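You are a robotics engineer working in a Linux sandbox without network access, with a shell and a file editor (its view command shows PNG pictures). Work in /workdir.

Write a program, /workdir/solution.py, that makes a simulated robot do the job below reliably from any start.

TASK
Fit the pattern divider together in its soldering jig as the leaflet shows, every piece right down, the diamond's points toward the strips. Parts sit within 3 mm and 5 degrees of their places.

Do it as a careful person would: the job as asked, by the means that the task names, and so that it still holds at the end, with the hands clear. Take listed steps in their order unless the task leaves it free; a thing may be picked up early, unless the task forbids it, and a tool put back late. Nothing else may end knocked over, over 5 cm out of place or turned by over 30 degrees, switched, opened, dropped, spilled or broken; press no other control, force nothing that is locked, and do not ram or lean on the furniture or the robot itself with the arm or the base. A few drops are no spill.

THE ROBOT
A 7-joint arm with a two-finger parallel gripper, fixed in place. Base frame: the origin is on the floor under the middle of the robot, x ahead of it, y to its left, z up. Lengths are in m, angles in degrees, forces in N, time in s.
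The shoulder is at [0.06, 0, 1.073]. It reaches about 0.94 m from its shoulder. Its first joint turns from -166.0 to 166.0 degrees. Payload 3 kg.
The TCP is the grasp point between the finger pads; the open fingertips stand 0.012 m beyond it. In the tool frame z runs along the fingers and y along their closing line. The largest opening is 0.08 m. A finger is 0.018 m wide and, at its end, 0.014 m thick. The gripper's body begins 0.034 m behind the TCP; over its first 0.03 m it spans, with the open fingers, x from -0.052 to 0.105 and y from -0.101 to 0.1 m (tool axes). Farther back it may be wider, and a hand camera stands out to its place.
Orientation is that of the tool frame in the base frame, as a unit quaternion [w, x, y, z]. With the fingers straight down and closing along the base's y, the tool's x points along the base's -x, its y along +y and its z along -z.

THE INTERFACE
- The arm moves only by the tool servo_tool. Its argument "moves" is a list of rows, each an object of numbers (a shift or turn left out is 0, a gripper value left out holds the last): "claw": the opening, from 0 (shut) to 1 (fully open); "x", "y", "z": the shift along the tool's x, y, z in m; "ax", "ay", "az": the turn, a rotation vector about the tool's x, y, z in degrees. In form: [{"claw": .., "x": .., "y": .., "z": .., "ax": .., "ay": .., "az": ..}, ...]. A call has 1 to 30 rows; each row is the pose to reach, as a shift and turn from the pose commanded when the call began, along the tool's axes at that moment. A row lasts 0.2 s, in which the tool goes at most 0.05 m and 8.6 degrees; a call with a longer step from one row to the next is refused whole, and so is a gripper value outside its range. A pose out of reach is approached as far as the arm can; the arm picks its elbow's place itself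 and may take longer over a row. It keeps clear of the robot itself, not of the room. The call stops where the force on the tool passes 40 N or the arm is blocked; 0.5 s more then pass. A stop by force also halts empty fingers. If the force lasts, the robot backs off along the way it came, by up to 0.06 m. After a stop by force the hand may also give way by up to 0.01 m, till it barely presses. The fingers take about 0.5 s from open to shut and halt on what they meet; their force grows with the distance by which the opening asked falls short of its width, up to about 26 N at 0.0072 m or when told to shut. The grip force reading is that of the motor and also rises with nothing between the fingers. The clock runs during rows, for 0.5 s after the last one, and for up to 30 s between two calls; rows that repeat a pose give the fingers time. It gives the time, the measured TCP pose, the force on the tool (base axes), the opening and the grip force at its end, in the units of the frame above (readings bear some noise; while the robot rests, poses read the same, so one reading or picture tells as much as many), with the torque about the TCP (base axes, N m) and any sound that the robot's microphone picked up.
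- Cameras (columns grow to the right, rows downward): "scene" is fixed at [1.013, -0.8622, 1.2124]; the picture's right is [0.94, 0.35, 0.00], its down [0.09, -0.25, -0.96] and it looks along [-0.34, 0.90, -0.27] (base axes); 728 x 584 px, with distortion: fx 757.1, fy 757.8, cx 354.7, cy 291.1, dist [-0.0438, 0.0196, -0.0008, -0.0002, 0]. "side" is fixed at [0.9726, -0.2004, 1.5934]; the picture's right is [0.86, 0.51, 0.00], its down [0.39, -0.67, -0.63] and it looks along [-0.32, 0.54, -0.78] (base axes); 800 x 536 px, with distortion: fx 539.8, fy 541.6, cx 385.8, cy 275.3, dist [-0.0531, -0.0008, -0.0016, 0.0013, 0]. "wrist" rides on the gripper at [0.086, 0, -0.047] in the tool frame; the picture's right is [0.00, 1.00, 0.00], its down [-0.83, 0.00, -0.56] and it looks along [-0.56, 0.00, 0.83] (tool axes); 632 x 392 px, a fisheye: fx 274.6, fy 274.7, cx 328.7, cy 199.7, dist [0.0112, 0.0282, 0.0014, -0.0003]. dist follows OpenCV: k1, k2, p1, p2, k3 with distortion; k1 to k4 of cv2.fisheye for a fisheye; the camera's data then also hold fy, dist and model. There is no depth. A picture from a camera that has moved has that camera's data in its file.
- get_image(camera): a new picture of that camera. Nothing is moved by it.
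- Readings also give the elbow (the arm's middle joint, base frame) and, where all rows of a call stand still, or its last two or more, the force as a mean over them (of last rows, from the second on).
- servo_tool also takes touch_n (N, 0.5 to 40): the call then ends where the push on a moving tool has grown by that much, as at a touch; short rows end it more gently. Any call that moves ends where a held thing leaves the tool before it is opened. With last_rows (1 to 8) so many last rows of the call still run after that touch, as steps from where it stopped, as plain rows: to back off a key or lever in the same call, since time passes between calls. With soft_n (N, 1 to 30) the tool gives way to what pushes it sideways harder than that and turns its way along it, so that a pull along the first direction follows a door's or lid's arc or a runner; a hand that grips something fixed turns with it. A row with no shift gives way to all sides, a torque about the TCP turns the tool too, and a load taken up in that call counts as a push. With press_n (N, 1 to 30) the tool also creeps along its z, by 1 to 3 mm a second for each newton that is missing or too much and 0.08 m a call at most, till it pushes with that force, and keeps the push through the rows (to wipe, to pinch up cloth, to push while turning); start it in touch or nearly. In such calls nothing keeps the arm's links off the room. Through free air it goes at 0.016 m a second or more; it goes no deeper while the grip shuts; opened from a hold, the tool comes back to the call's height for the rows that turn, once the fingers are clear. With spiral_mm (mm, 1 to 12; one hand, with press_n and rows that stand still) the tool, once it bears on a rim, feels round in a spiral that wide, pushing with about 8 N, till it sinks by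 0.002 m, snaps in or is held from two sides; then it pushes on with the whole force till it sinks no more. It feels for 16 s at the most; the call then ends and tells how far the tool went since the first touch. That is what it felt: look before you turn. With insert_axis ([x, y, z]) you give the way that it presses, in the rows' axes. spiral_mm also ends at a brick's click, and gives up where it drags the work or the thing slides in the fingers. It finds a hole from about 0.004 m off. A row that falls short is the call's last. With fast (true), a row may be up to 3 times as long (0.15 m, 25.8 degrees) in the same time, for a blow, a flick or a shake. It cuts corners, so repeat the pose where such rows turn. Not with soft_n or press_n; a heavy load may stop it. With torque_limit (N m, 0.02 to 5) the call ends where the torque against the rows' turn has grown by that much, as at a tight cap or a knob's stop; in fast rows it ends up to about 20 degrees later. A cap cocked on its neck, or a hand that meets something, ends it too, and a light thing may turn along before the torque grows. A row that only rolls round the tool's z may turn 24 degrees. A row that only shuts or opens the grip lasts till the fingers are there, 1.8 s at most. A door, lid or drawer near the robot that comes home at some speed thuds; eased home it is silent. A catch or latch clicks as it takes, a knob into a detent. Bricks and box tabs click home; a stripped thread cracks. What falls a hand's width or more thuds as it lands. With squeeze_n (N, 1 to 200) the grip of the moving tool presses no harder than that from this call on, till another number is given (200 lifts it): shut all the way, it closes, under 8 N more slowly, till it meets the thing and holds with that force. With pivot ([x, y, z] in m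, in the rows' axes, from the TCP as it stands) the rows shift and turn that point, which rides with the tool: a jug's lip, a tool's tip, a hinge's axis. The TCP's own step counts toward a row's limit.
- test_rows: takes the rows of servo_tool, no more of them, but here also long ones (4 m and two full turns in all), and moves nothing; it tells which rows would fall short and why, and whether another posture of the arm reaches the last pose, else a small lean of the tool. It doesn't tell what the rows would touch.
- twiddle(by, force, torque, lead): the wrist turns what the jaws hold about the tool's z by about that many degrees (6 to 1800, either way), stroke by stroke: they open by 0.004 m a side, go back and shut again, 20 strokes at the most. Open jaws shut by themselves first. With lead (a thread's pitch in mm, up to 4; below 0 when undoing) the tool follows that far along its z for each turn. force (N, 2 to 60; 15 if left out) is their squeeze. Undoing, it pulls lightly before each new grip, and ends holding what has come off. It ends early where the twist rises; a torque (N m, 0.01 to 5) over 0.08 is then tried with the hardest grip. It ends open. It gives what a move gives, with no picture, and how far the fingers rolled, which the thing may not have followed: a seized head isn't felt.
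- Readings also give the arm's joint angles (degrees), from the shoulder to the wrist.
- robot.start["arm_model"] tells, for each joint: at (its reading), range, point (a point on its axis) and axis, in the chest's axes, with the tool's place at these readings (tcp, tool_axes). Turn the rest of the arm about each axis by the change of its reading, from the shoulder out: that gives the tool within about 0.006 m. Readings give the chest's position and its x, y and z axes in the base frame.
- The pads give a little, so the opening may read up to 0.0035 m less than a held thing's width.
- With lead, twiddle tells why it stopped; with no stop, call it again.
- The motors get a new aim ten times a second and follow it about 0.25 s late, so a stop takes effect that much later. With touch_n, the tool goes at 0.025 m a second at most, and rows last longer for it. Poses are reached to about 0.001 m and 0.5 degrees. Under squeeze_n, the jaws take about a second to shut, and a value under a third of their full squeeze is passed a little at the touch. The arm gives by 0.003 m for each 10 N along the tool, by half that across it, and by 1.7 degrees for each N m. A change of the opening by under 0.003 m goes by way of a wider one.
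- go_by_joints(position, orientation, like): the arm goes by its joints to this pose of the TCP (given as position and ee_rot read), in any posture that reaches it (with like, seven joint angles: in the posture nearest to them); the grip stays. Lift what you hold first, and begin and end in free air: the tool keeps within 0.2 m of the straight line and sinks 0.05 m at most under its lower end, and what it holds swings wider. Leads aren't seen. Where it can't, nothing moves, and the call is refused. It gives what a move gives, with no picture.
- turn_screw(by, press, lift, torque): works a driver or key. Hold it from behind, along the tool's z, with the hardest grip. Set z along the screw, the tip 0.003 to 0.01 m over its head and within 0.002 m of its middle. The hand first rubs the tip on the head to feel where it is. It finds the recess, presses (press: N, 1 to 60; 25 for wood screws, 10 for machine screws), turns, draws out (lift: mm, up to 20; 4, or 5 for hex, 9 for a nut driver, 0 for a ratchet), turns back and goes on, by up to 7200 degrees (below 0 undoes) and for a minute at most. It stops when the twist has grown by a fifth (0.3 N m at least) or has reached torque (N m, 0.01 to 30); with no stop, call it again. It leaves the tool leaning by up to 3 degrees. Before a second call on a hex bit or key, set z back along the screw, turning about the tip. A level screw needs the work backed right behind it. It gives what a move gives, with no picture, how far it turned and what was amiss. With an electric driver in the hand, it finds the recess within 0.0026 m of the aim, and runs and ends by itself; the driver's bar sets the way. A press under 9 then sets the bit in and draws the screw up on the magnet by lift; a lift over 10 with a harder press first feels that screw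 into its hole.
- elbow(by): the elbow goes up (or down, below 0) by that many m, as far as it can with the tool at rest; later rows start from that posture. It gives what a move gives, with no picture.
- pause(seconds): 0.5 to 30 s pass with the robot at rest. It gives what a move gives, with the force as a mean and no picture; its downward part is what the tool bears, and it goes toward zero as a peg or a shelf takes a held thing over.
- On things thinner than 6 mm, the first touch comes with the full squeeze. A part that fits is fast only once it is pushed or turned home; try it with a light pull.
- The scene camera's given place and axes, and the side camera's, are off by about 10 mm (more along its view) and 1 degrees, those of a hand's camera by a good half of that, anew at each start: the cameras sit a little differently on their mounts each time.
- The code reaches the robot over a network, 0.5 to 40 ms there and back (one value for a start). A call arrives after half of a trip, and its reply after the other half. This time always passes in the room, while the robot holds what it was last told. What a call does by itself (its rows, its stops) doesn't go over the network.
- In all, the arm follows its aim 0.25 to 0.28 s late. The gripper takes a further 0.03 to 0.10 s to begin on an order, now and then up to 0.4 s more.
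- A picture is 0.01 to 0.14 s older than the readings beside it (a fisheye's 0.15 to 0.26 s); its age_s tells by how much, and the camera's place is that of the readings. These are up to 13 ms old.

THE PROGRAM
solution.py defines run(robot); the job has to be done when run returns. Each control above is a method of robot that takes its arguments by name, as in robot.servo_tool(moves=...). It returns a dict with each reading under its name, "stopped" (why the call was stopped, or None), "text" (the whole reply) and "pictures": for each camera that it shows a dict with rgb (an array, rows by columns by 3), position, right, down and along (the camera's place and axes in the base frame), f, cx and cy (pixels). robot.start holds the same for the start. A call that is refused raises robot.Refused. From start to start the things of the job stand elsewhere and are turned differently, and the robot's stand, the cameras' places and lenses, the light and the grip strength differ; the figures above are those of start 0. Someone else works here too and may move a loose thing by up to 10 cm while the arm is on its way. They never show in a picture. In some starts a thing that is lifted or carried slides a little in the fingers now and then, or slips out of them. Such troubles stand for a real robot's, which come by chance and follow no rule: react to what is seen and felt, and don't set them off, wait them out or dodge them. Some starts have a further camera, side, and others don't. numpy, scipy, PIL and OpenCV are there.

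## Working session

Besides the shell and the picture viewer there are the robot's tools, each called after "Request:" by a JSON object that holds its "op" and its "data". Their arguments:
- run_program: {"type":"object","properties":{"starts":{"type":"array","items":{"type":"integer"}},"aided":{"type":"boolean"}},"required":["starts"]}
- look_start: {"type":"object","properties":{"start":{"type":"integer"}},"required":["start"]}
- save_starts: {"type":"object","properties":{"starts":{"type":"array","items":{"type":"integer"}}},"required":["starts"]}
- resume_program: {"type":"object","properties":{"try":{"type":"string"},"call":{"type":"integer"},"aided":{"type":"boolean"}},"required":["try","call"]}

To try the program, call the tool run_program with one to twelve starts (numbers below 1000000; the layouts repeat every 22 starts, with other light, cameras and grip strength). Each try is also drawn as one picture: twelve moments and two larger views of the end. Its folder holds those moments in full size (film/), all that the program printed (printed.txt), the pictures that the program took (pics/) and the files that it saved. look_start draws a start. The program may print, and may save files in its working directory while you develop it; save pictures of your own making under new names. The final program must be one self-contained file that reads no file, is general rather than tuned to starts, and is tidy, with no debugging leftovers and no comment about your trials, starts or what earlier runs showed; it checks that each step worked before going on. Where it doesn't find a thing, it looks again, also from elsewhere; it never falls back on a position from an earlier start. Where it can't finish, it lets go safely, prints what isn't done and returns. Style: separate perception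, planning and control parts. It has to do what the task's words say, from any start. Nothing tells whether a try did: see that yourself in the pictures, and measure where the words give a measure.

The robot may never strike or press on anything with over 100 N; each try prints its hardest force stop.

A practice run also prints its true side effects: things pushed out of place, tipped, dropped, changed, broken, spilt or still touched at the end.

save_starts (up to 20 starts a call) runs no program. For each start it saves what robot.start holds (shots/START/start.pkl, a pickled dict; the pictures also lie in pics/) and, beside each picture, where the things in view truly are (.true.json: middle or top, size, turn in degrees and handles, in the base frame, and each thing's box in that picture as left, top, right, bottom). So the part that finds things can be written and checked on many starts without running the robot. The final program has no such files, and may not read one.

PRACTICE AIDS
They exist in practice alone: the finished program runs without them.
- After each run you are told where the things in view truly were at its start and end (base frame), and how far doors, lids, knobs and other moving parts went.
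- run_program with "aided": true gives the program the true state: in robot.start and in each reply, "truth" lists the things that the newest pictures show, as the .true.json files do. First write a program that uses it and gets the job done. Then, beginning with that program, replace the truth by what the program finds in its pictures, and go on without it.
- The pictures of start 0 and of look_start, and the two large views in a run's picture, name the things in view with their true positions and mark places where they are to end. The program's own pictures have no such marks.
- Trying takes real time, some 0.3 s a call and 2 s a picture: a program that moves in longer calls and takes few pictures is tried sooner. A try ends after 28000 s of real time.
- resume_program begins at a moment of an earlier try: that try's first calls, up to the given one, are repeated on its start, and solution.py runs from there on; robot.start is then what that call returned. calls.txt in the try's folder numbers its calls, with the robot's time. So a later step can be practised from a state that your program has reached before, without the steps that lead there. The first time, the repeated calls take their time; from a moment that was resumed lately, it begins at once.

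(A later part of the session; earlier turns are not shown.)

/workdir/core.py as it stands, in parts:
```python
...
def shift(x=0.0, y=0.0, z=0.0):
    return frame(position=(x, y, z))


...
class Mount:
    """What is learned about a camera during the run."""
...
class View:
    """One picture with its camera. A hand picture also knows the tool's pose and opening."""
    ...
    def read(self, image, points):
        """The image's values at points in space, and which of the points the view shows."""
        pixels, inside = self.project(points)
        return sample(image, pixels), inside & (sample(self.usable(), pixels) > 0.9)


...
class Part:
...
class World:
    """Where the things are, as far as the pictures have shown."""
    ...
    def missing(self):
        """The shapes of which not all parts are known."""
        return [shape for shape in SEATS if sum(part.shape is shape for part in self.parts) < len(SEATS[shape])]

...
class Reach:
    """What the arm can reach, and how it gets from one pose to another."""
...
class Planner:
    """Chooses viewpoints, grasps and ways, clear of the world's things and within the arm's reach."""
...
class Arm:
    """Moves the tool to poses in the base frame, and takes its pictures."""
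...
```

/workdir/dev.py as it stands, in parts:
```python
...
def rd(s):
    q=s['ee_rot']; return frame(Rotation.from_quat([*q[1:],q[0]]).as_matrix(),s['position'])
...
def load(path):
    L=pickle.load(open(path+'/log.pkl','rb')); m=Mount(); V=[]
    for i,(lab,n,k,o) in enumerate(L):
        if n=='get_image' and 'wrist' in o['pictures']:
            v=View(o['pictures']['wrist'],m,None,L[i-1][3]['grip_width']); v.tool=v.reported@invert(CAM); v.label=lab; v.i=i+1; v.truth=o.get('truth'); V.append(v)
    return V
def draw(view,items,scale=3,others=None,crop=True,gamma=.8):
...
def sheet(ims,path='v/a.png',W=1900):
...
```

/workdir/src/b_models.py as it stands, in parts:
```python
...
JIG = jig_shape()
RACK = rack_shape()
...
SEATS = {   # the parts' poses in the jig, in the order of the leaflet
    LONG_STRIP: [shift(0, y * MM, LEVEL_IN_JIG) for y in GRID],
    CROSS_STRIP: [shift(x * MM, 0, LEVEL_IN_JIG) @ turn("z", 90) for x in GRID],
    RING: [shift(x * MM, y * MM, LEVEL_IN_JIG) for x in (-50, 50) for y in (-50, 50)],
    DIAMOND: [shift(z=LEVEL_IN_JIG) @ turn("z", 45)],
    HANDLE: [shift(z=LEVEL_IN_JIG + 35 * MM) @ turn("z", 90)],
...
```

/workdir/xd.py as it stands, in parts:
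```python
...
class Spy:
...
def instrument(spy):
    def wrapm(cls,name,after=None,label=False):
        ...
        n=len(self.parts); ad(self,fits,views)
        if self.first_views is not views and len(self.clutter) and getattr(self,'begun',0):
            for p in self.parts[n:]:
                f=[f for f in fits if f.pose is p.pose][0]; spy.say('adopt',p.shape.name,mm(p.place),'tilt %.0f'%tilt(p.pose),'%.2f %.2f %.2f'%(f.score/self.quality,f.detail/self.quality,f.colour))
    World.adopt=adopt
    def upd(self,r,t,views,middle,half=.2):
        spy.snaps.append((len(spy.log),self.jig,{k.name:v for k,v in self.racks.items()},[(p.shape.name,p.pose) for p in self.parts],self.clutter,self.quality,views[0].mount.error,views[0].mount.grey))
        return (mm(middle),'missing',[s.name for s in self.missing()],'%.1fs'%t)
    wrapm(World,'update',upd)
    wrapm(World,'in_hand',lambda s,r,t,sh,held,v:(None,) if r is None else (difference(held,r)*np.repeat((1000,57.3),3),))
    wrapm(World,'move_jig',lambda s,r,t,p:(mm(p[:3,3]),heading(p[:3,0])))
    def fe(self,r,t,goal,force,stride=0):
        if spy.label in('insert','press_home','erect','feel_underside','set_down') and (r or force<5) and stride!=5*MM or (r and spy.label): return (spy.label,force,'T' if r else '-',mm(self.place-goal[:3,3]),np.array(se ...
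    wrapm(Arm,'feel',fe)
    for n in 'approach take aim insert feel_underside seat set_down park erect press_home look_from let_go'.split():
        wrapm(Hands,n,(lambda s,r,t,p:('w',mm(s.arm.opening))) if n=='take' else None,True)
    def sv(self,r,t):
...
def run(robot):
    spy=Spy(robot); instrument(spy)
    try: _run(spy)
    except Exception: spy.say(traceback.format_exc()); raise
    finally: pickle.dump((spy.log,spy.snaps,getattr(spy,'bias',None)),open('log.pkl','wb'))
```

```bash
cd /workdir && cat src/f_control.py src/g_job.py
```

```text
# =============================================================================================
# Control
# =============================================================================================

class Mishap(Exception):
    """A step did not go as it should; the things around a place need a new look."""

    def __init__(self, what, place):
        super().__init__(what)
        self.place = np.array(place)


class Arm:
    """Moves the tool to poses in the base frame, and takes its pictures."""

    def __init__(self, robot):
        self.robot = robot
        self.reach = Reach(robot.start)
        self.mount = Mount()
        self.bias = np.zeros(3)         # of the position readings, against the camera's poses
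        self.reply = robot.start

    @property
    def pose(self):
        w, x, y, z = self.reply["ee_rot"]
        return frame(Rotation.from_quat([x, y, z, w]).as_matrix(), self.reply["position"] - self.bias)

    @property
    def place(self):
        return self.pose[:3, 3]

    @property
    def opening(self):
        return self.reply["grip_width"]

    def rows(self, poses, opening=None):
        rows = []
        for local in invert(self.pose) @ np.array(poses):
            spin = Rotation.from_matrix(local[:3, :3]).as_rotvec(degrees=True)
            rows.append(dict(zip(("x", "y", "z", "ax", "ay", "az"), map(float, (*local[:3, 3], *spin)))))
            if opening is not None:
                rows[-1]["claw"] = float(np.clip(opening / FULL_OPENING, 0, 1))
        return rows

    def move(self, *goals, stride=0.04, opening=None, rest=0, **options):
        """Go straight from goal to goal and rest some rows at the last. Returns why it stopped, or None."""
        poses = [self.pose]
        for goal in goals:
            poses += self.reach.path(poses[-1], goal, stride)
        del poses[0]
        while poses:
            batch, poses = poses[:20], poses[20:]
            batch += [] if poses else batch[-1:] * rest
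            self.reply = self.robot.servo_tool(moves=self.rows(batch, opening), **options)
            if self.reply["stopped"]:
                break
        return self.reply["stopped"]

    def feel(self, goal, force, stride=2 * MM):
        """Go slowly toward a goal until the push has grown by a force."""
        return self.move(goal, stride=stride, touch_n=force)

    def settle(self, goal, tolerance=0.5 * MM, tries=2):
        """Take out what is left of the way to a near goal."""
        for _ in range(tries):
            distance, angle = separation(self.pose, goal)
            if distance < tolerance and angle < 0.4:
                break
            self.move(goal, stride=4 * MM, rest=1, touch_n=8)

    def grip(self, opening, **options):
        self.reply = self.robot.servo_tool(moves=[{"claw": float(opening / FULL_OPENING)}] * 3, **options)

    def look(self):
        self.reply = self.robot.pause(seconds=0.6)
        picture = self.robot.get_image(camera="wrist")["pictures"]["wrist"]
        return View(picture, self.mount, self.pose, self.opening)


@dataclass
class Load:
    """What the fingers hold."""
    shape: Shape
    held: np.ndarray        # its pose in the tool's frame

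    def tool(self, pose):
        """Where the tool is when the load has a pose."""
        return pose @ invert(self.held)


PROBES = [(0, 0), (0, 0)] + [(radius * np.cos(angle), radius * np.sin(angle))
                             for radius, count in ((0.9 * MM, 6), (1.7 * MM, 10), (2.6 * MM, 12))
                             for angle in 2 * np.pi * (np.arange(count) + 0.25) / count]


class Hands:
    """The skills of the job. Each checks its outcome and raises a Mishap if that is amiss."""

    def __init__(self, arm, world, planner):
        self.arm, self.world, self.planner = arm, world, planner
        self.load = None
        self.origin = None      # where the last part was taken

    def check_load(self):
        if self.load and self.arm.opening < (0.7 * MM if self.load.shape in STRIPS else 1.2 * MM):
            load, self.load = self.load, None
            raise Mishap(f"the {load.shape.name} is not in the fingers", self.arm.place)

    def go(self, *goals, **options):
        """A move through free air."""
        stopped = self.arm.move(*goals, **options)
        if stopped and self.load:
            self.arm.grip(0)
        self.check_load()
        if stopped:
            raise Mishap(f"the arm was stopped: {stopped}", self.arm.place)

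    def travel(self, goal, opening=None, descend=True):
        """Up, over the things and down to the goal, or only to a safe height above it."""
        load = self.load and self.load.shape.boxes.placed(self.load.held)
        way = self.planner.way(self.arm.pose, goal, max(opening or 0, self.arm.opening), load)
        if way[0][2, 3] > self.arm.place[2] + 4 * MM:
            self.go(way[0], stride=0.012 if load else 0.03)
        self.go(*way[1:], opening=opening, rest=1)
        if descend and way[-1][2, 3] > goal[2, 3] + MM:
            self.go(goal, stride=0.02)

    def look_from(self, tools):
        views = []
        for tool in tools:
            self.travel(tool, None if self.load else FULL_OPENING)
            views.append(self.arm.look())
        return views

    def approach(self, plan):
        """Look at the part from just before its grasp. False if it proves to lie a little otherwise."""
        part, before = plan.part, plan.pick @ shift(z=-APPROACH)
        self.origin = part.place
        self.travel(before, plan.grasp.opening)
        if not self.world.confirm(part, [self.arm.look()]):
            self.world.parts.remove(part)
            raise Mishap(f"the {part.shape.name} is no longer where it was", part.place)
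        distance, angle = separation(before, plan.pick @ shift(z=-APPROACH))
        return distance < 6 * MM and angle < 10

    def take(self, plan):
        arm, part, grasp = self.arm, plan.part, plan.grasp
        pick = plan.pick
        self.go(pick @ shift(z=-0.024), stride=0.015, rest=1)
        arm.feel(pick @ shift(z=-6 * MM), 5, stride=4 * MM)
        flat = part.shape in STRIPS and grasp.width > 5 * MM
        arm.feel(pick @ shift(z=2 * MM if flat else 0), 3 if flat else 5)
        if separation(arm.pose, pick)[0] > 4 * MM:
            part.misses += 1
            self.withdraw()
            raise Mishap(f"the fingers met something before they were around the {part.shape.name}", part.place)
        step = difference(np.eye(4), invert(arm.pose) @ pick) * (1, 0, 1, 0, 1, 0)
        arm.grip(0, **({"press_n": 2} if flat and arm.reply["stopped"] else {}))
        self.world.parts.remove(part)
        self.load = Load(part.shape, nudge(np.eye(4), step) @ invert(grasp.hold))
        self.check_load()
        if abs(arm.opening - grasp.width) > 4 * MM and not (flat and plan.purpose == "park"):
            self.let_go()
            raise Mishap(f"the fingers closed on something other than the {part.shape.name} as it lay", part.place)

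    def withdraw(self):
        self.arm.move(self.arm.pose @ shift(z=-0.035), stride=0.012)

    def let_go(self, gap=8 * MM):
        self.arm.grip(min(self.arm.opening + gap, FULL_OPENING))
        self.load = None
        self.withdraw()

    def aim(self, goal):
        """Over the seat, see how the part sits in the fingers and where the jig is. Returns the goal."""
        world, load = self.world, self.load
        seat, view = invert(world.jig) @ goal, self.arm.look()
        self.check_load()
        held = world.in_hand(load.shape, load.held, view)
        if held is not None:
            step = difference(load.held, held) * (1, 0, 1, 0, 1, 0)
            if abs(step[2]) < (4 * MM if load.shape in STRIPS else 2 * MM) and abs(step[4]) < 0.04:
                step *= (0.5, 0, 0, 0, 0, 0)
            load.held = nudge(load.held, step)
        if not world.check_jig([view], load.shape.boxes.placed(view.tool @ load.held)):
            raise Mishap("the jig is no longer where it was", world.jig[:3, 3])
        return world.jig @ seat

    def feel_underside(self, goal):
        """Set a held strip down beside its slots, to learn how far it hangs below the fingers."""
        arm, load, rim = self.arm, self.load, RIM[self.load.shape]
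        inward = np.sign(apply(invert(goal), self.world.jig[:3, 3])[1])
        beside = load.tool(goal @ shift(8 * MM, 8 * MM * inward, rim))
        height = max(arm.place[2] - beside[2, 3], 0) + 0.016
        self.go(raised(arm.pose, height + beside[2, 3] - arm.place[2]), raised(beside, height), stride=0.01)
        if arm.feel(raised(beside, -8 * MM), 4):
            load.held = nudge(load.held, np.r_[arm.pose[:3, :3].T @ UP * (beside[2, 3] - arm.place[2]), 0, 0, 0])

    def insert(self, goal, drop):
        """Lower the load into its seat, feeling for the way in. False if it stays on the rim."""
        arm, load = self.arm, self.load
        strip, rim = load.shape in STRIPS, RIM[load.shape]
        for attempt, offset in enumerate(PROBES[:12 if strip else None]):
            tool = load.tool(goal @ shift(*offset))
            if attempt:
                self.go(raised(arm.pose, max(tool[2, 3] + rim + 2.5 * MM - arm.place[2], 2 * MM)), stride=5 * MM)
            if not arm.feel(raised(tool, rim + 2.5 * MM), 4, stride=5 * MM):
                arm.settle(raised(tool, rim + 2 * MM))
                arm.feel(raised(tool, drop or -3 * MM), 4)
            if strip and 2 * MM < arm.place[2] - tool[2, 3]:
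                arm.feel(raised(tool, -3 * MM), 10, stride=1.5 * MM)
            self.check_load()
            if arm.place[2] - tool[2, 3] < (3 * MM if strip else rim - 5 * MM):
                return True
            if strip and attempt in (0, 6):
                self.feel_underside(goal)
        return False

    def seat(self, plan):
        shape = self.load.shape
        self.travel(raised(self.load.tool(plan.goal), RIM[shape] + 0.02), descend=False)
        goal = self.aim(plan.goal)
        if not self.insert(goal, plan.grasp.drop):
            raise Mishap(f"the {shape.name} does not go into its seat", goal[:3, 3])
        self.let_go()
        self.world.parts.append(Part(shape, goal, []))

    def set_down(self, goal, gap=0.014):
        """Lower the load till it touches, about at the goal, and let it go."""
        tool = self.load.tool(goal)
        self.travel(raised(tool, 0.018))
        self.arm.feel(raised(tool, -8 * MM), 3)
        self.check_load()
        self.arm.grip(min(self.arm.opening + gap, FULL_OPENING))
        self.load = None

    def park(self, goal):
        strip = self.load.shape in STRIPS
        if strip and self.arm.opening < 5 * MM:
            upright = self.load.tool(goal)
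            goal = raised(upright @ turn("x", 15), 0.02) @ self.load.held
        self.set_down(goal, 0.05 if strip else 0.014)
        self.arm.move(raised(self.arm.pose, 0.04), stride=0.012)

    def erect(self, plan):
        """Lean a flat strip on the rails' ends and close the fingers on it, which stands it up."""
        arm, shape = self.arm, self.load.shape
        end = min(self.planner.rail_ends(), key=lambda pose: np.linalg.norm((pose - plan.goal)[:3, 3]))
        self.set_down(plan.goal, 0.02)
        yaw = 0 if arm.pose[:3, 0] @ end[:3, 0] < 0 else 180
        tool = end @ shift(0, MM, FINGERTIP) @ stance(yaw)
        self.go(raised(arm.pose, 8 * MM), raised(tool, 0.016), stride=0.01, opening=ERECT_OPENING)
        arm.feel(raised(tool, -3 * MM), 3)
        if arm.place[2] > tool[2, 3] + 3 * MM:
            self.withdraw()
            raise Mishap(f"the {shape.name} does not lean on the rails", end[:3, 3])
        tool[2, 3] = arm.place[2] + 0.7 * MM
        arm.move(tool, rest=1)
        arm.grip(9 * MM, squeeze_n=4)
        arm.move(shift(*-2.2 * MM * end[:3, 1]) @ tool, stride=MM, opening=0, rest=2, squeeze_n=200)
        if not 0.7 * MM < arm.opening < 4 * MM:
            self.let_go(0.03)
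            raise Mishap(f"the {shape.name} did not stand up", end[:3, 3])
        standing = end @ shift(0, -MM, PART_HEIGHT / 2) @ turn("z", yaw)
        arm.grip(6 * MM)
        arm.move(raised(arm.pose, 0.013), stride=4 * MM)
        arm.grip(0)
        step = difference(np.eye(4), invert(arm.pose) @ standing @ DOWN) * (1, 0, 1, 0, 1, 0)
        self.load = Load(shape, nudge(np.eye(4), step) @ DOWN)
        self.check_load()

    def press_home(self, part, seat):
        """Push a part that stands a little high in its seat right down."""
        arm, shape = self.arm, part.shape
        top, opening = shape.skin[:, 2].max(), {RING: 0.03, DIAMOND: 0.012}.get(shape, 0.0)
        heights = []
        for along in (-0.05, 0.05) if shape in STRIPS else (0.0,):
            tools = [pose @ shift(z=top + FINGERTIP) @ DOWN for pose in variants(shape, seat @ shift(along))]
            tool = min((tool for tool in tools if tool[2, 2] < 0), key=self.planner.effort)
            self.travel(raised(tool, 0.025), opening)
            arm.feel(raised(tool, -6 * MM), 12)
            heights.append(arm.place[2] - tool[2, 3])
            self.withdraw()
        if max(heights) > 2 * MM:
            part.misses += 1
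            raise Mishap(f"the {shape.name} does not go right down", part.place)
        part.pose, part.views, part.felt = seat, [], True


# =============================================================================================
# The job
# =============================================================================================

BENCH_HEIGHT = 0.75         # a usual one, only for the first look
MAX_MISHAPS = 16


class Stuck(Exception):
    """The job cannot go on."""


class Job:
    def __init__(self, robot):
        self.robot, self.arm, self.world = robot, Arm(robot), World()
        self.planner = Planner(self.arm.reach, self.world)
        self.hands = Hands(self.arm, self.world, self.planner)

    def likely_places(self):
        """Where the first pictures suggest the jig, then places all along the arm's front."""
        shoulder = self.arm.reach.shoulder
        views = [View(picture, tool=self.arm.pose if name == "wrist" else None, opening=self.arm.opening)
                 for name, picture in self.robot.start["pictures"].items()]
        places = dark_squares(views, plan_grid(shoulder, 1.05, 8 * MM, BENCH_HEIGHT + JIG_FLOOR))
        places = [place for place in places if 0.3 < np.linalg.norm((place - shoulder)[:2]) < 0.9][:2]
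        ahead = np.array([0.6, 0, BENCH_HEIGHT + JIG_FLOOR - shoulder[2]])
        return places + [shoulder + turn("z", bearing)[:3, :3] @ ahead for bearing in (0, 35, -35, 70, -70)]

    def locate_jig(self):
        """Look from high up until the jig is found. Returns those views and the marks in them."""
        planner = self.planner
        for place in self.likely_places():
            views = self.hands.look_from([planner.outlook(planner.beside(place, 0, -0.04), 0.36, 0, 18)])
            for square in dark_squares(views, plan_grid(place, 0.45, 8 * MM, place[2]))[:1]:
                views += self.hands.look_from(
                    planner.outlook(planner.beside(square, side * 0.22, -0.08), 0.32, side * 20, 20)
                    for side in (1, -1))
                marks = calibrate_mount(views, square)
                floor = marks[np.linalg.norm((marks - square)[:, :2], axis=1) < 0.08, 2]
                middle = np.r_[square[:2], np.median(floor) if len(floor) > 5 else square[2]]
                middle = next(iter(dark_squares(views, plan_grid(middle, 0.3, 6 * MM, middle[2]))), middle)
                fit = find_jig(views, middle)
                if fit.score > 0.4:
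                    self.world.jig = fit.pose
                    return views, marks
        raise Stuck("the jig was not found")

    def survey(self):
        """Find the jig, calibrate the hand camera on it, and find the parts on both sides of it."""
        world, planner, hands = self.world, self.planner, self.hands
        views, marks = self.locate_jig()
        world.note_clutter(marks)
        middle = apply(world.jig, JIG_FLOOR * UP)
        sides = [planner.beside(middle, side * 0.27, -0.03) for side in (-1, 1)]
        views += hands.look_from(planner.outlook(sides[0], 0.24, swing) for swing in (-65, 55))
        views += hands.look_from(planner.outlook(middle, 0.2, *attitude) for attitude in (
            (170, -5, 0), (90, 0, -25), (0, -12, 0), (0, 38, 0), (-80, 0, 25)))
        views += hands.look_from(planner.outlook(sides[1], 0.24, swing) for swing in (-55, 65))
        marks = calibrate_mount(views, middle)
        self.arm.bias = reading_bias(views)
        for view in views:
            view.tool = shift(*-self.arm.bias) @ view.tool
        fit = find_jig(nearest_views(views, middle, 7), middle)
        world.jig, world.quality, world.first_views = fit.pose, fit.score, views
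        balance_colours(views, world.jig)
        for place in sides:
            world.update(views, place, 0.22)
        self.search()
        world.note_clutter(marks)

    def review(self, place):
        """Look at a place from three sides, and bring what is known of it up to date."""
        world = self.world
        views = self.hands.look_from(self.planner.circuit(np.r_[place[:2], world.ground + 0.015]))
        if np.linalg.norm((place - world.jig[:3, 3])[:2]) < 0.15 and not world.check_jig(views):
            fit = find_jig(views, apply(world.jig, JIG_FLOOR * UP))
            if fit.score > 0.7 * world.quality:
                world.move_jig(min(variants(JIG, fit.pose), key=lambda pose: separation(pose, world.jig)[1]))
        world.update(views, place)

    def search(self, *places):
        """Look for missing parts: at the given places first, then all over the bench within reach."""
        middle = self.world.jig[:3, 3]
        around = [self.planner.beside(middle, left, out) for out in (0, -0.16) for left in (0, -0.25, 0.25, -0.42, 0.42)]
        for place in [*places, *around]:
            if self.world.missing():
                self.review(place)

    def advance(self, shape):
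        """One step toward having all parts of a shape in their seats."""
        world, hands = self.world, self.hands
        for part in world.parts:
            seat = world.seat_under(part)
            if part.shape is shape and seat is not None and not world.is_down(part):
                return hands.press_home(part, seat)
        for _ in range(3):
            plan = self.planner.next_plan(shape)
            if plan is None:
                raise Mishap(f"no {shape.name} was found that the hand can take", world.jig[:3, 3])
            if hands.approach(plan):
                break
        hands.take(plan)
        if plan.purpose == "park":
            hands.park(plan.goal)
            self.search(plan.goal[:3, 3])
            return
        if plan.purpose == "erect":
            hands.erect(plan)
            plan = self.planner.onward(hands.load.shape, hands.load.held)
            if plan is None:
                raise Mishap(f"the {shape.name} cannot reach a seat as it is held", self.arm.place)
        hands.seat(plan)

    def free_hand(self):
        """Put down what the fingers still hold. Returns where."""
        load = self.hands.load
        goal = self.planner.refuge(load.shape, load.held, self.arm.pose, self.hands.origin)
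        self.hands.park(goal)
        return goal[:3, 3]

    def recover(self, mishap):
        places = [self.free_hand()] if self.hands.load else []
        self.review(mishap.place)
        self.search(*places, *[] if self.hands.origin is None else [self.hands.origin])

    def assemble(self):
        """Work through the leaflet's steps, and look over the jig after each."""
        world, mishaps, mishap, stage = self.world, 0, None, LONG_STRIP
        while True:
            try:
                if mishap:
                    self.recover(mishap)
                    mishap = None
                shape = next((shape for shape in SEATS if world.open_seats(shape)), None)
                if shape is not stage:
                    self.review(world.jig[:3, 3])
                    self.search()
                    stage = next((shape for shape in SEATS if world.open_seats(shape)), None)
                elif shape is None:
                    return
                else:
                    self.advance(shape)
            except Mishap as trouble:
                print(f"Mishap: {trouble}.")
                mishap, mishaps = trouble, mishaps + 1
                if mishaps > MAX_MISHAPS:
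                    raise Stuck("too many steps went wrong") from trouble

    def finish(self):
        """Leave with empty, open fingers well above the work."""
        try:
            if self.hands.load:
                self.free_hand()
        except Mishap:
            if self.hands.load:
                self.arm.feel(raised(self.arm.pose, -0.12), 3, stride=5 * MM)
                self.hands.let_go()
        if self.world.jig is not None:
            self.arm.move(raised(self.arm.pose, max(self.world.ground + 0.2 - self.arm.place[2], 0)))
            self.arm.grip(FULL_OPENING)


def run(robot):
    job = Job(robot)
    try:
        job.survey()
        job.assemble()
        print("The divider is fitted together.")
    except (Stuck, Mishap, robot.Refused) as reason:
        print(f"Stopped: {reason}.")
        for shape, seats in SEATS.items():
            count = len(seats if job.world.jig is None else job.world.open_seats(shape))
            if count:
                print(f"Not fitted: {count} of {len(seats)} {shape.name} pieces.")
    job.finish()
```

```bash
cd /workdir && cat dev.py | head -120; grep -n -E "MISHAP|adopt|diamond|update" runs/012_start3/log.txt | cut -c1-220
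```

```text
from core import *
import pickle,time
np.set_printoptions(suppress=True,linewidth=170,precision=3)
def rd(s):
    q=s['ee_rot']; return frame(Rotation.from_quat([*q[1:],q[0]]).as_matrix(),s['position'])
def survey(i):
    S=pickle.load(open(f'runs/007_start{i}/survey.pkl','rb')); m=Mount()
    V=[View(v['pic'],m,rd(v['state']),v['state']['grip_width']) for v in S['views']]
    return V,S['truth0']
SH={'soldering jig':JIG,'long brass strip':LONG_STRIP,'tinned cross strip':CROSS_STRIP,'copper ring':RING,'copper diamond':DIAMOND,'bridge handle':HANDLE}
def tpose(t,board=None):
    sh=SH[t['name']]; P=shift(*t['centre'])@turn('z',t['yaw']+(90 if sh is HANDLE else 0))
    if sh is JIG: P=P@shift(z=-0.016)
    if board is None: return P
    B=shift(*board['centre'])@turn('z',board['yaw'])
    if sh is HANDLE and 1<t['tilt']<6:
        e=[np.abs(apply(invert(B)@P,(s*.075,0,0))[:2])-(.37,.16) for s in(1,-1)]
        P=P@turn('y',t['tilt']*(1 if e[0].max()>e[1].max() else -1))
    if 45>t['tilt']>5 and sh in(RING,DIAMOND):
        l=apply(invert(B),P[:3,3])
        out=B[:3,0]*np.sign(l[0]) if abs(l[0])-.37>abs(l[1])-.16 else B[:3,1]*np.sign(l[1])
        P=nudge(P,np.r_[0,0,0,np.cross(UP,out)*np.radians(t['tilt'])])
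    return P
def boardof(T):
    b=np.mean([t['centre'] for t in T if 'brass' in t['name']],0); return dict(centre=[b[0]+.1325,b[1]-.2205,.75],yaw=-45)
CAM=frame(np.array([[0,-.8264,-.5631],[1,0,0],[0,-.5631,.8264]]),(.0858,0,-.0474))
def load(path):
    L=pickle.load(open(path+'/log.pkl','rb')); m=Mount(); V=[]
    for i,(lab,n,k,o) in enumerate(L):
        if n=='get_image' and 'wrist' in o['pictures']:
            v=View(o['pictures']['wrist'],m,None,L[i-1][3]['grip_width']); v.tool=v.reported@invert(CAM); v.label=lab; v.i=i+1; v.truth=o.get('truth'); V.append(v)
    return V
def draw(view,items,scale=3,others=None,crop=True,gamma=.8):
    im=cv2.resize((255*(view.rgb[...,::-1]/255.)**gamma).astype('u1'),None,fx=scale,fy=scale,interpolation=cv2.INTER_CUBIC); A=[]
    for sh,P in items:
        bl=Boxes.union([sh.boxes.placed(P),view.hand(),others or Boxes()])
        _,px,nr,_,w=visible_edges(sh.edges,P,view,bl); A.append(px)
        for p in px: cv2.circle(im,tuple(np.round(((p+.5)*scale-.5)*8).astype(int).tolist()),6,(0,255,0),-1,cv2.LINE_AA,3)
    A=np.concatenate(A) if A else []
    if crop and len(A):
        a=np.maximum(A.min(0)-12,0).astype(int)*scale; b=(A.max(0)+12).astype(int)*scale; im=im[a[1]:b[1],a[0]:b[0]]
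    return im
def sheet(ims,path='v/a.png',W=1900):
    rows=[[]]
    for i in ims:
        if sum(j.shape[1]+4 for j in rows[-1])+i.shape[1]>W and rows[-1]: rows.append([])
        rows[-1].append(i[:,:W])
    out=[]
    for r in rows:
        h=max(i.shape[0] for i in r); x=np.hstack([np.pad(i,((0,h+4-i.shape[0]),(0,4),(0,0))) for i in r]); out.append(x)
    w=max(o.shape[1] for o in out); cv2.imwrite(path,np.vstack([np.pad(o,((0,0),(0,w-o.shape[1]),(0,0))) for o in out]))
def dd(A,B):
    d=difference(np.eye(4),invert(A)@B); return np.r_[d[:3]*1000,np.degrees(d[3:])]
def ortho(view,P,ur,vr,s=8,gamma=.8):
    u,v=np.meshgrid(np.arange(ur[0],ur[1],1/s),np.arange(vr[0],vr[1],1/s))
    px,ins=view.project(apply(P,np.stack([u,v,0*u],-1)*MM))
    im=cv2.remap(view.rgb,px.astype('f4'),None,cv2.INTER_CUBIC)*ins[...,None]
    im=np.ascontiguousarray((255*(im[...,::-1]/255.)**gamma).astype('u1'))
    for k in range(-400,400):
        if s<4 and k%10: continue
        x=int((k-ur[0])*s); cv2.line(im,(x,0),(x,10 if k%5==0 else 4),(0,255,0),1)
        if k%(10 if s>=4 else 50)==0: cv2.putText(im,str(k),(x-10,24),0,0.4,(0,255,255),1)
        y=int((k-vr[0])*s); cv2.line(im,(0,y),(10 if k%5==0 else 4,y),(0,255,0),1)
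        if k%(10 if s>=4 else 50)==0: cv2.putText(im,str(k),(12,y+4),0,0.4,(0,255,255),1)
    return im
def surveyed(i):
    C=pickle.load(open('cal007.pkl','rb')); V,T=survey(i); B=boardof(T); V[0].mount.error=C[i][0]; J=C[i][1]
    b=np.mean([difference(v.reported@invert(CAM),v.tool) for v in V],0)[:3]*(1,1,0)
    items=[(SH[t['name']],shift(*-b)@tpose(t,B)) for t in T if t['name'] in SH]
    balance_colours(V,J)
    return V,J,items
def match(sh,P,items):
    s,Q=min(items,key=lambda it:np.linalg.norm(it[1][:3,3]-P[:3,3]))
    ax=2 if s in(RING,DIAMOND) else 0
    a=np.degrees(np.arccos(min(1,abs(P[:3,ax]@Q[:3,ax]))))
    r=np.degrees(np.arccos(min(1,max(abs(P[:3,0]@Q[:3,0]),abs(P[:3,0]@Q[:3,1]))))) if s is DIAMOND else 0 if s is RING else np.degrees(np.arccos(np.clip(P[:3,2]@Q[:3,2],-1,1)))
    return f'{"ok" if s is sh else s.name} d{np.linalg.norm(P[:3,3]-Q[:3,3])*1000:.1f} a{a:.0f} r{r:.0f}'
def top(F,key,n=8):
    F=sorted(F,key=lambda f:-key(f)); G=[]
    for f in F:
        if all(np.linalg.norm(f.pose[:3,3]-g.pose[:3,3])>.018 for g in G): G.append(f)
    return G[:n]
def show(G,items): return ' | '.join(f'{f.shape.name[0]} {f.score:.2f} {f.detail:.2f} {f.colour:.2f} '+match(f.shape,f.pose,items) for f in G)
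import os
def loadcal(path):
    V=load(path); f=path+'/cal.pkl'
    T=V[0].truth; J=tpose([t for t in T if 'jig' in t['name']][0])
    if not os.path.exists(f):
        st=path.split('start')[-1]; C=pickle.load(open('cal007.pkl','rb'))
        if int(st) in C: e=C[int(st)][0]
        else:
            calibrate_mount([v for v in V if v.label=='find'][:9]+V[:1],J[:3,3]+(0,0,.01)); e=V[0].mount.error
        pickle.dump(e,open(f,'wb'))
    V[0].mount.error=pickle.load(open(f,'rb'))
    L=pickle.load(open(path+'/log.pkl','rb'))
    b=np.median([difference(v.tool,rd(L[v.i-2][3]))[:3] for v in V],0)
    for v in V: v.tool=rd(L[v.i-2][3]); v.tool[:2,3]-=b[:2]; v.bias=b*(1,1,0)
    balance_colours(V[:1],J)
    return V,shift(*-V[0].bias)@J
1:36 update [750.2 193.1 764.5] missing ['long strip', 'ring'] 13.7s
2:36 update [419.7 620.1 764.5] missing [] 6.8s
24:116 update [609.8 424.6 749.2] missing [] 0.2s
46:194 update [609.8 424.6 749.2] missing [] 0.6s
51:210 update [609.8 424.6 749.2] missing [] 0.4s
53:232 update [609.8 424.6 749.2] missing [] 0.5s
69:279 MISHAP in seat the ring is not in the fingers [617.4 281.6 846.5]
70:288 adopt ring [623.9 205.9 762. ] tilt 1 0.83 0.81 0.39
71:288 update [617.4 281.6 846.5] missing [] 1.0s
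83:331 update [609.8 424.6 749.2] missing [] 1.0s
85:347 update [609.8 424.6 749.2] missing [] 0.9s
86:347 next_plan seat diamond [715.  122.7 761.8] tilt 1 cost 3.9 hold [ 0.   0.  17.6] lean 24 roll 0 j7 22 0.6s
87:350 confirm True diamond [715.2 122.6 762.1] 0.96 0.71 0.43 576 
89:357 MISHAP in seat the diamond is not in the fingers [703.  156.3 802.1]
90:366 adopt diamond [676.2 417.3 796.1] tilt 42 0.98 1.00 0.61
91:366 update [703.  156.3 802.1] missing [] 1.3s
92:366 next_plan None diamond
93:375 confirm False diamond [676.2 417.3 796.1] 0.44 0.47 0.18 846 
94:375 adopt diamond [691.  144.6 794.2] tilt 63 0.80 0.81 0.78
95:375 update [609.8 424.6 749.2] missing [] 5.8s
96:375 next_plan park diamond [691.  144.6 794.2] tilt 63 cost 26.0 hold [0. 0. 0.] lean 30 roll 0 j7 -12 4.1s
97:379 confirm False diamond [691.  144.6 794.2] 0.21 0.22 0.00 612 
98:379 MISHAP in approach the diamond is no longer where it was [691.  144.6 794.2]
99:388 adopt diamond [719.8 117.9 762.5] tilt 1 1.01 1.07 0.52
100:388 update [691.  144.6 794.2] missing [] 1.5s
101:388 next_plan seat diamond [719.8 117.9 762.5] tilt 1 cost 3.8 hold [ 0.   0.  17.6] lean 24 roll 0 j7 20 0.7s
102:391 confirm True diamond [719.9 117.7 762.5] 1.03 1.17 0.47 578 
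106:414 update [609.8 424.6 749.2] missing [] 1.0s
112:439 update [609.8 424.6 749.2] missing [] 1.2s
```

```bash
cd /workdir && python - <<'E'
import re
s=open('xd.py').read()
a=s.index("    def upd(self,r,t,views,middle"); b=s.index("    wrapm(World,'update',upd)")
s=s[:a]+'''    lk=Arm.look
    def look(self):
        v=lk(self); v.i=len(spy.log); spy.mount=self.mount; return v
    Arm.look=look
    def snap(w,what,**k):
        spy.snaps.append(dict(what=what,call=len(spy.log),jig=w.jig,racks={k.name:v for k,v in w.racks.items()},parts=[(p.shape.name,p.pose,[v.i for v in p.views],p.felt,p.misses) for p in w.parts],clutter=w.clutter,quality=w.quality,first=[v.i for v in w.first_views],error=spy.mount.error,grey=spy.mount.grey,**k))
    up=World.update
    def update(self,views,middle,half=.2):
        snap(self,'update',views=[v.i for v in views],middle=middle,half=half); return up(self,views,middle,half)
    World.update=update
    npl=Planner.next_plan
    def next_plan(self,shape):
        snap(self.world,'plan',shape=shape.name); return npl(self,shape)
    Planner.next_plan=next_plan
    def upd(self,r,t,views,middle,half=.2):
        return (mm(middle),'missing',[s.name for s in self.missing()],'%.1fs'%t)
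'''+s[b:]
s=s.replace("getattr(spy,'bias',None)),","getattr(spy,'bias',None),{k:v for k,v in robot.start.items() if k!='pictures'}),")
open('xd.py','w').write(s)
E
cat >> dev.py <<'E'
NAMES={s.name:s for s in (JIG,RACK,*SEATS)}
class Run:
    def __init__(s,path):
        import glob
        path=glob.glob('runs/'+path)[0]
        d=pickle.load(open(path+'/log.pkl','rb')); s.log,s.snaps,s.bias=d[:3]; s.start=d[3] if len(d)>3 else pickle.load(open('shots/0/start.pkl','rb')); s.mount=Mount(); s.V={}; s.path=path
        l=s.snaps[-1] if s.snaps else None
        if l is not None: s.mount.error,s.mount.grey=(l['error'],l['grey']) if isinstance(l,dict) else l[6:8]
        if s.bias is None: s.bias=np.zeros(3)
        for i,(lab,n,k,o) in enumerate(s.log):
            if n=='get_image':
                r=s.log[i-1][3]; v=View(o['pictures']['wrist'],s.mount,shift(*-s.bias)@rd(r),r['grip_width']); v.i=i+1; v.label=lab; s.V[i+1]=v
    def snap(s,call,what=None):
        return [n for n in s.snaps if n['call']<=call and what in(None,n['what'])][-1]
    def world(s,n):
        w=World(); w.jig=n['jig']; w.racks={NAMES[k]:v for k,v in n['racks'].items()}; w.clutter=n['clutter']; w.quality=n['quality']; w.first_views=[s.V[i] for i in n['first']]
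        w.parts=[Part(NAMES[a],b,[s.V[i] for i in c],d,e) for a,b,c,d,e in n['parts']]; return w
    def planner(s,w): return Planner(Reach(s.start),w)
    def pics(s,*ii,things=(),scale=1.5,path='v/a.png',crop=False):
        ims=[]
        for i in ii:
            im=draw(s.V[i],things,scale,crop=crop); cv2.putText(im,f'{i} {s.V[i].label}',(5,20),0,.7,(0,255,255),2); ims.append(im)
        sheet(ims,path)
mm=lambda p:np.round(np.asarray(p)*1000,1)
E
python - <<'E'
from dev import *
R=Run('012_start3'); print(list(R.V))
R.pics(*[i for i in R.V if 357<i<=366],*[i for i in R.V if 379<i<=388],scale=1)
E
```

```text
[3, 6, 9, 12, 15, 18, 21, 24, 27, 30, 33, 36, 39, 47, 57, 65, 74, 82, 92, 100, 110, 113, 116, 120, 128, 137, 145, 153, 161, 171, 179, 188, 191, 194, 204, 207, 210, 226, 229, 232, 235, 243, 252, 260, 269, 272, 282, 285, 288, 291, 299, 308, 316, 325, 328, 331, 341, 344, 347, 350, 360, 363, 366, 369, 372, 375, 379, 382, 385, 388, 391, 399, 408, 411, 414, 417, 425, 433, 436, 439]
```

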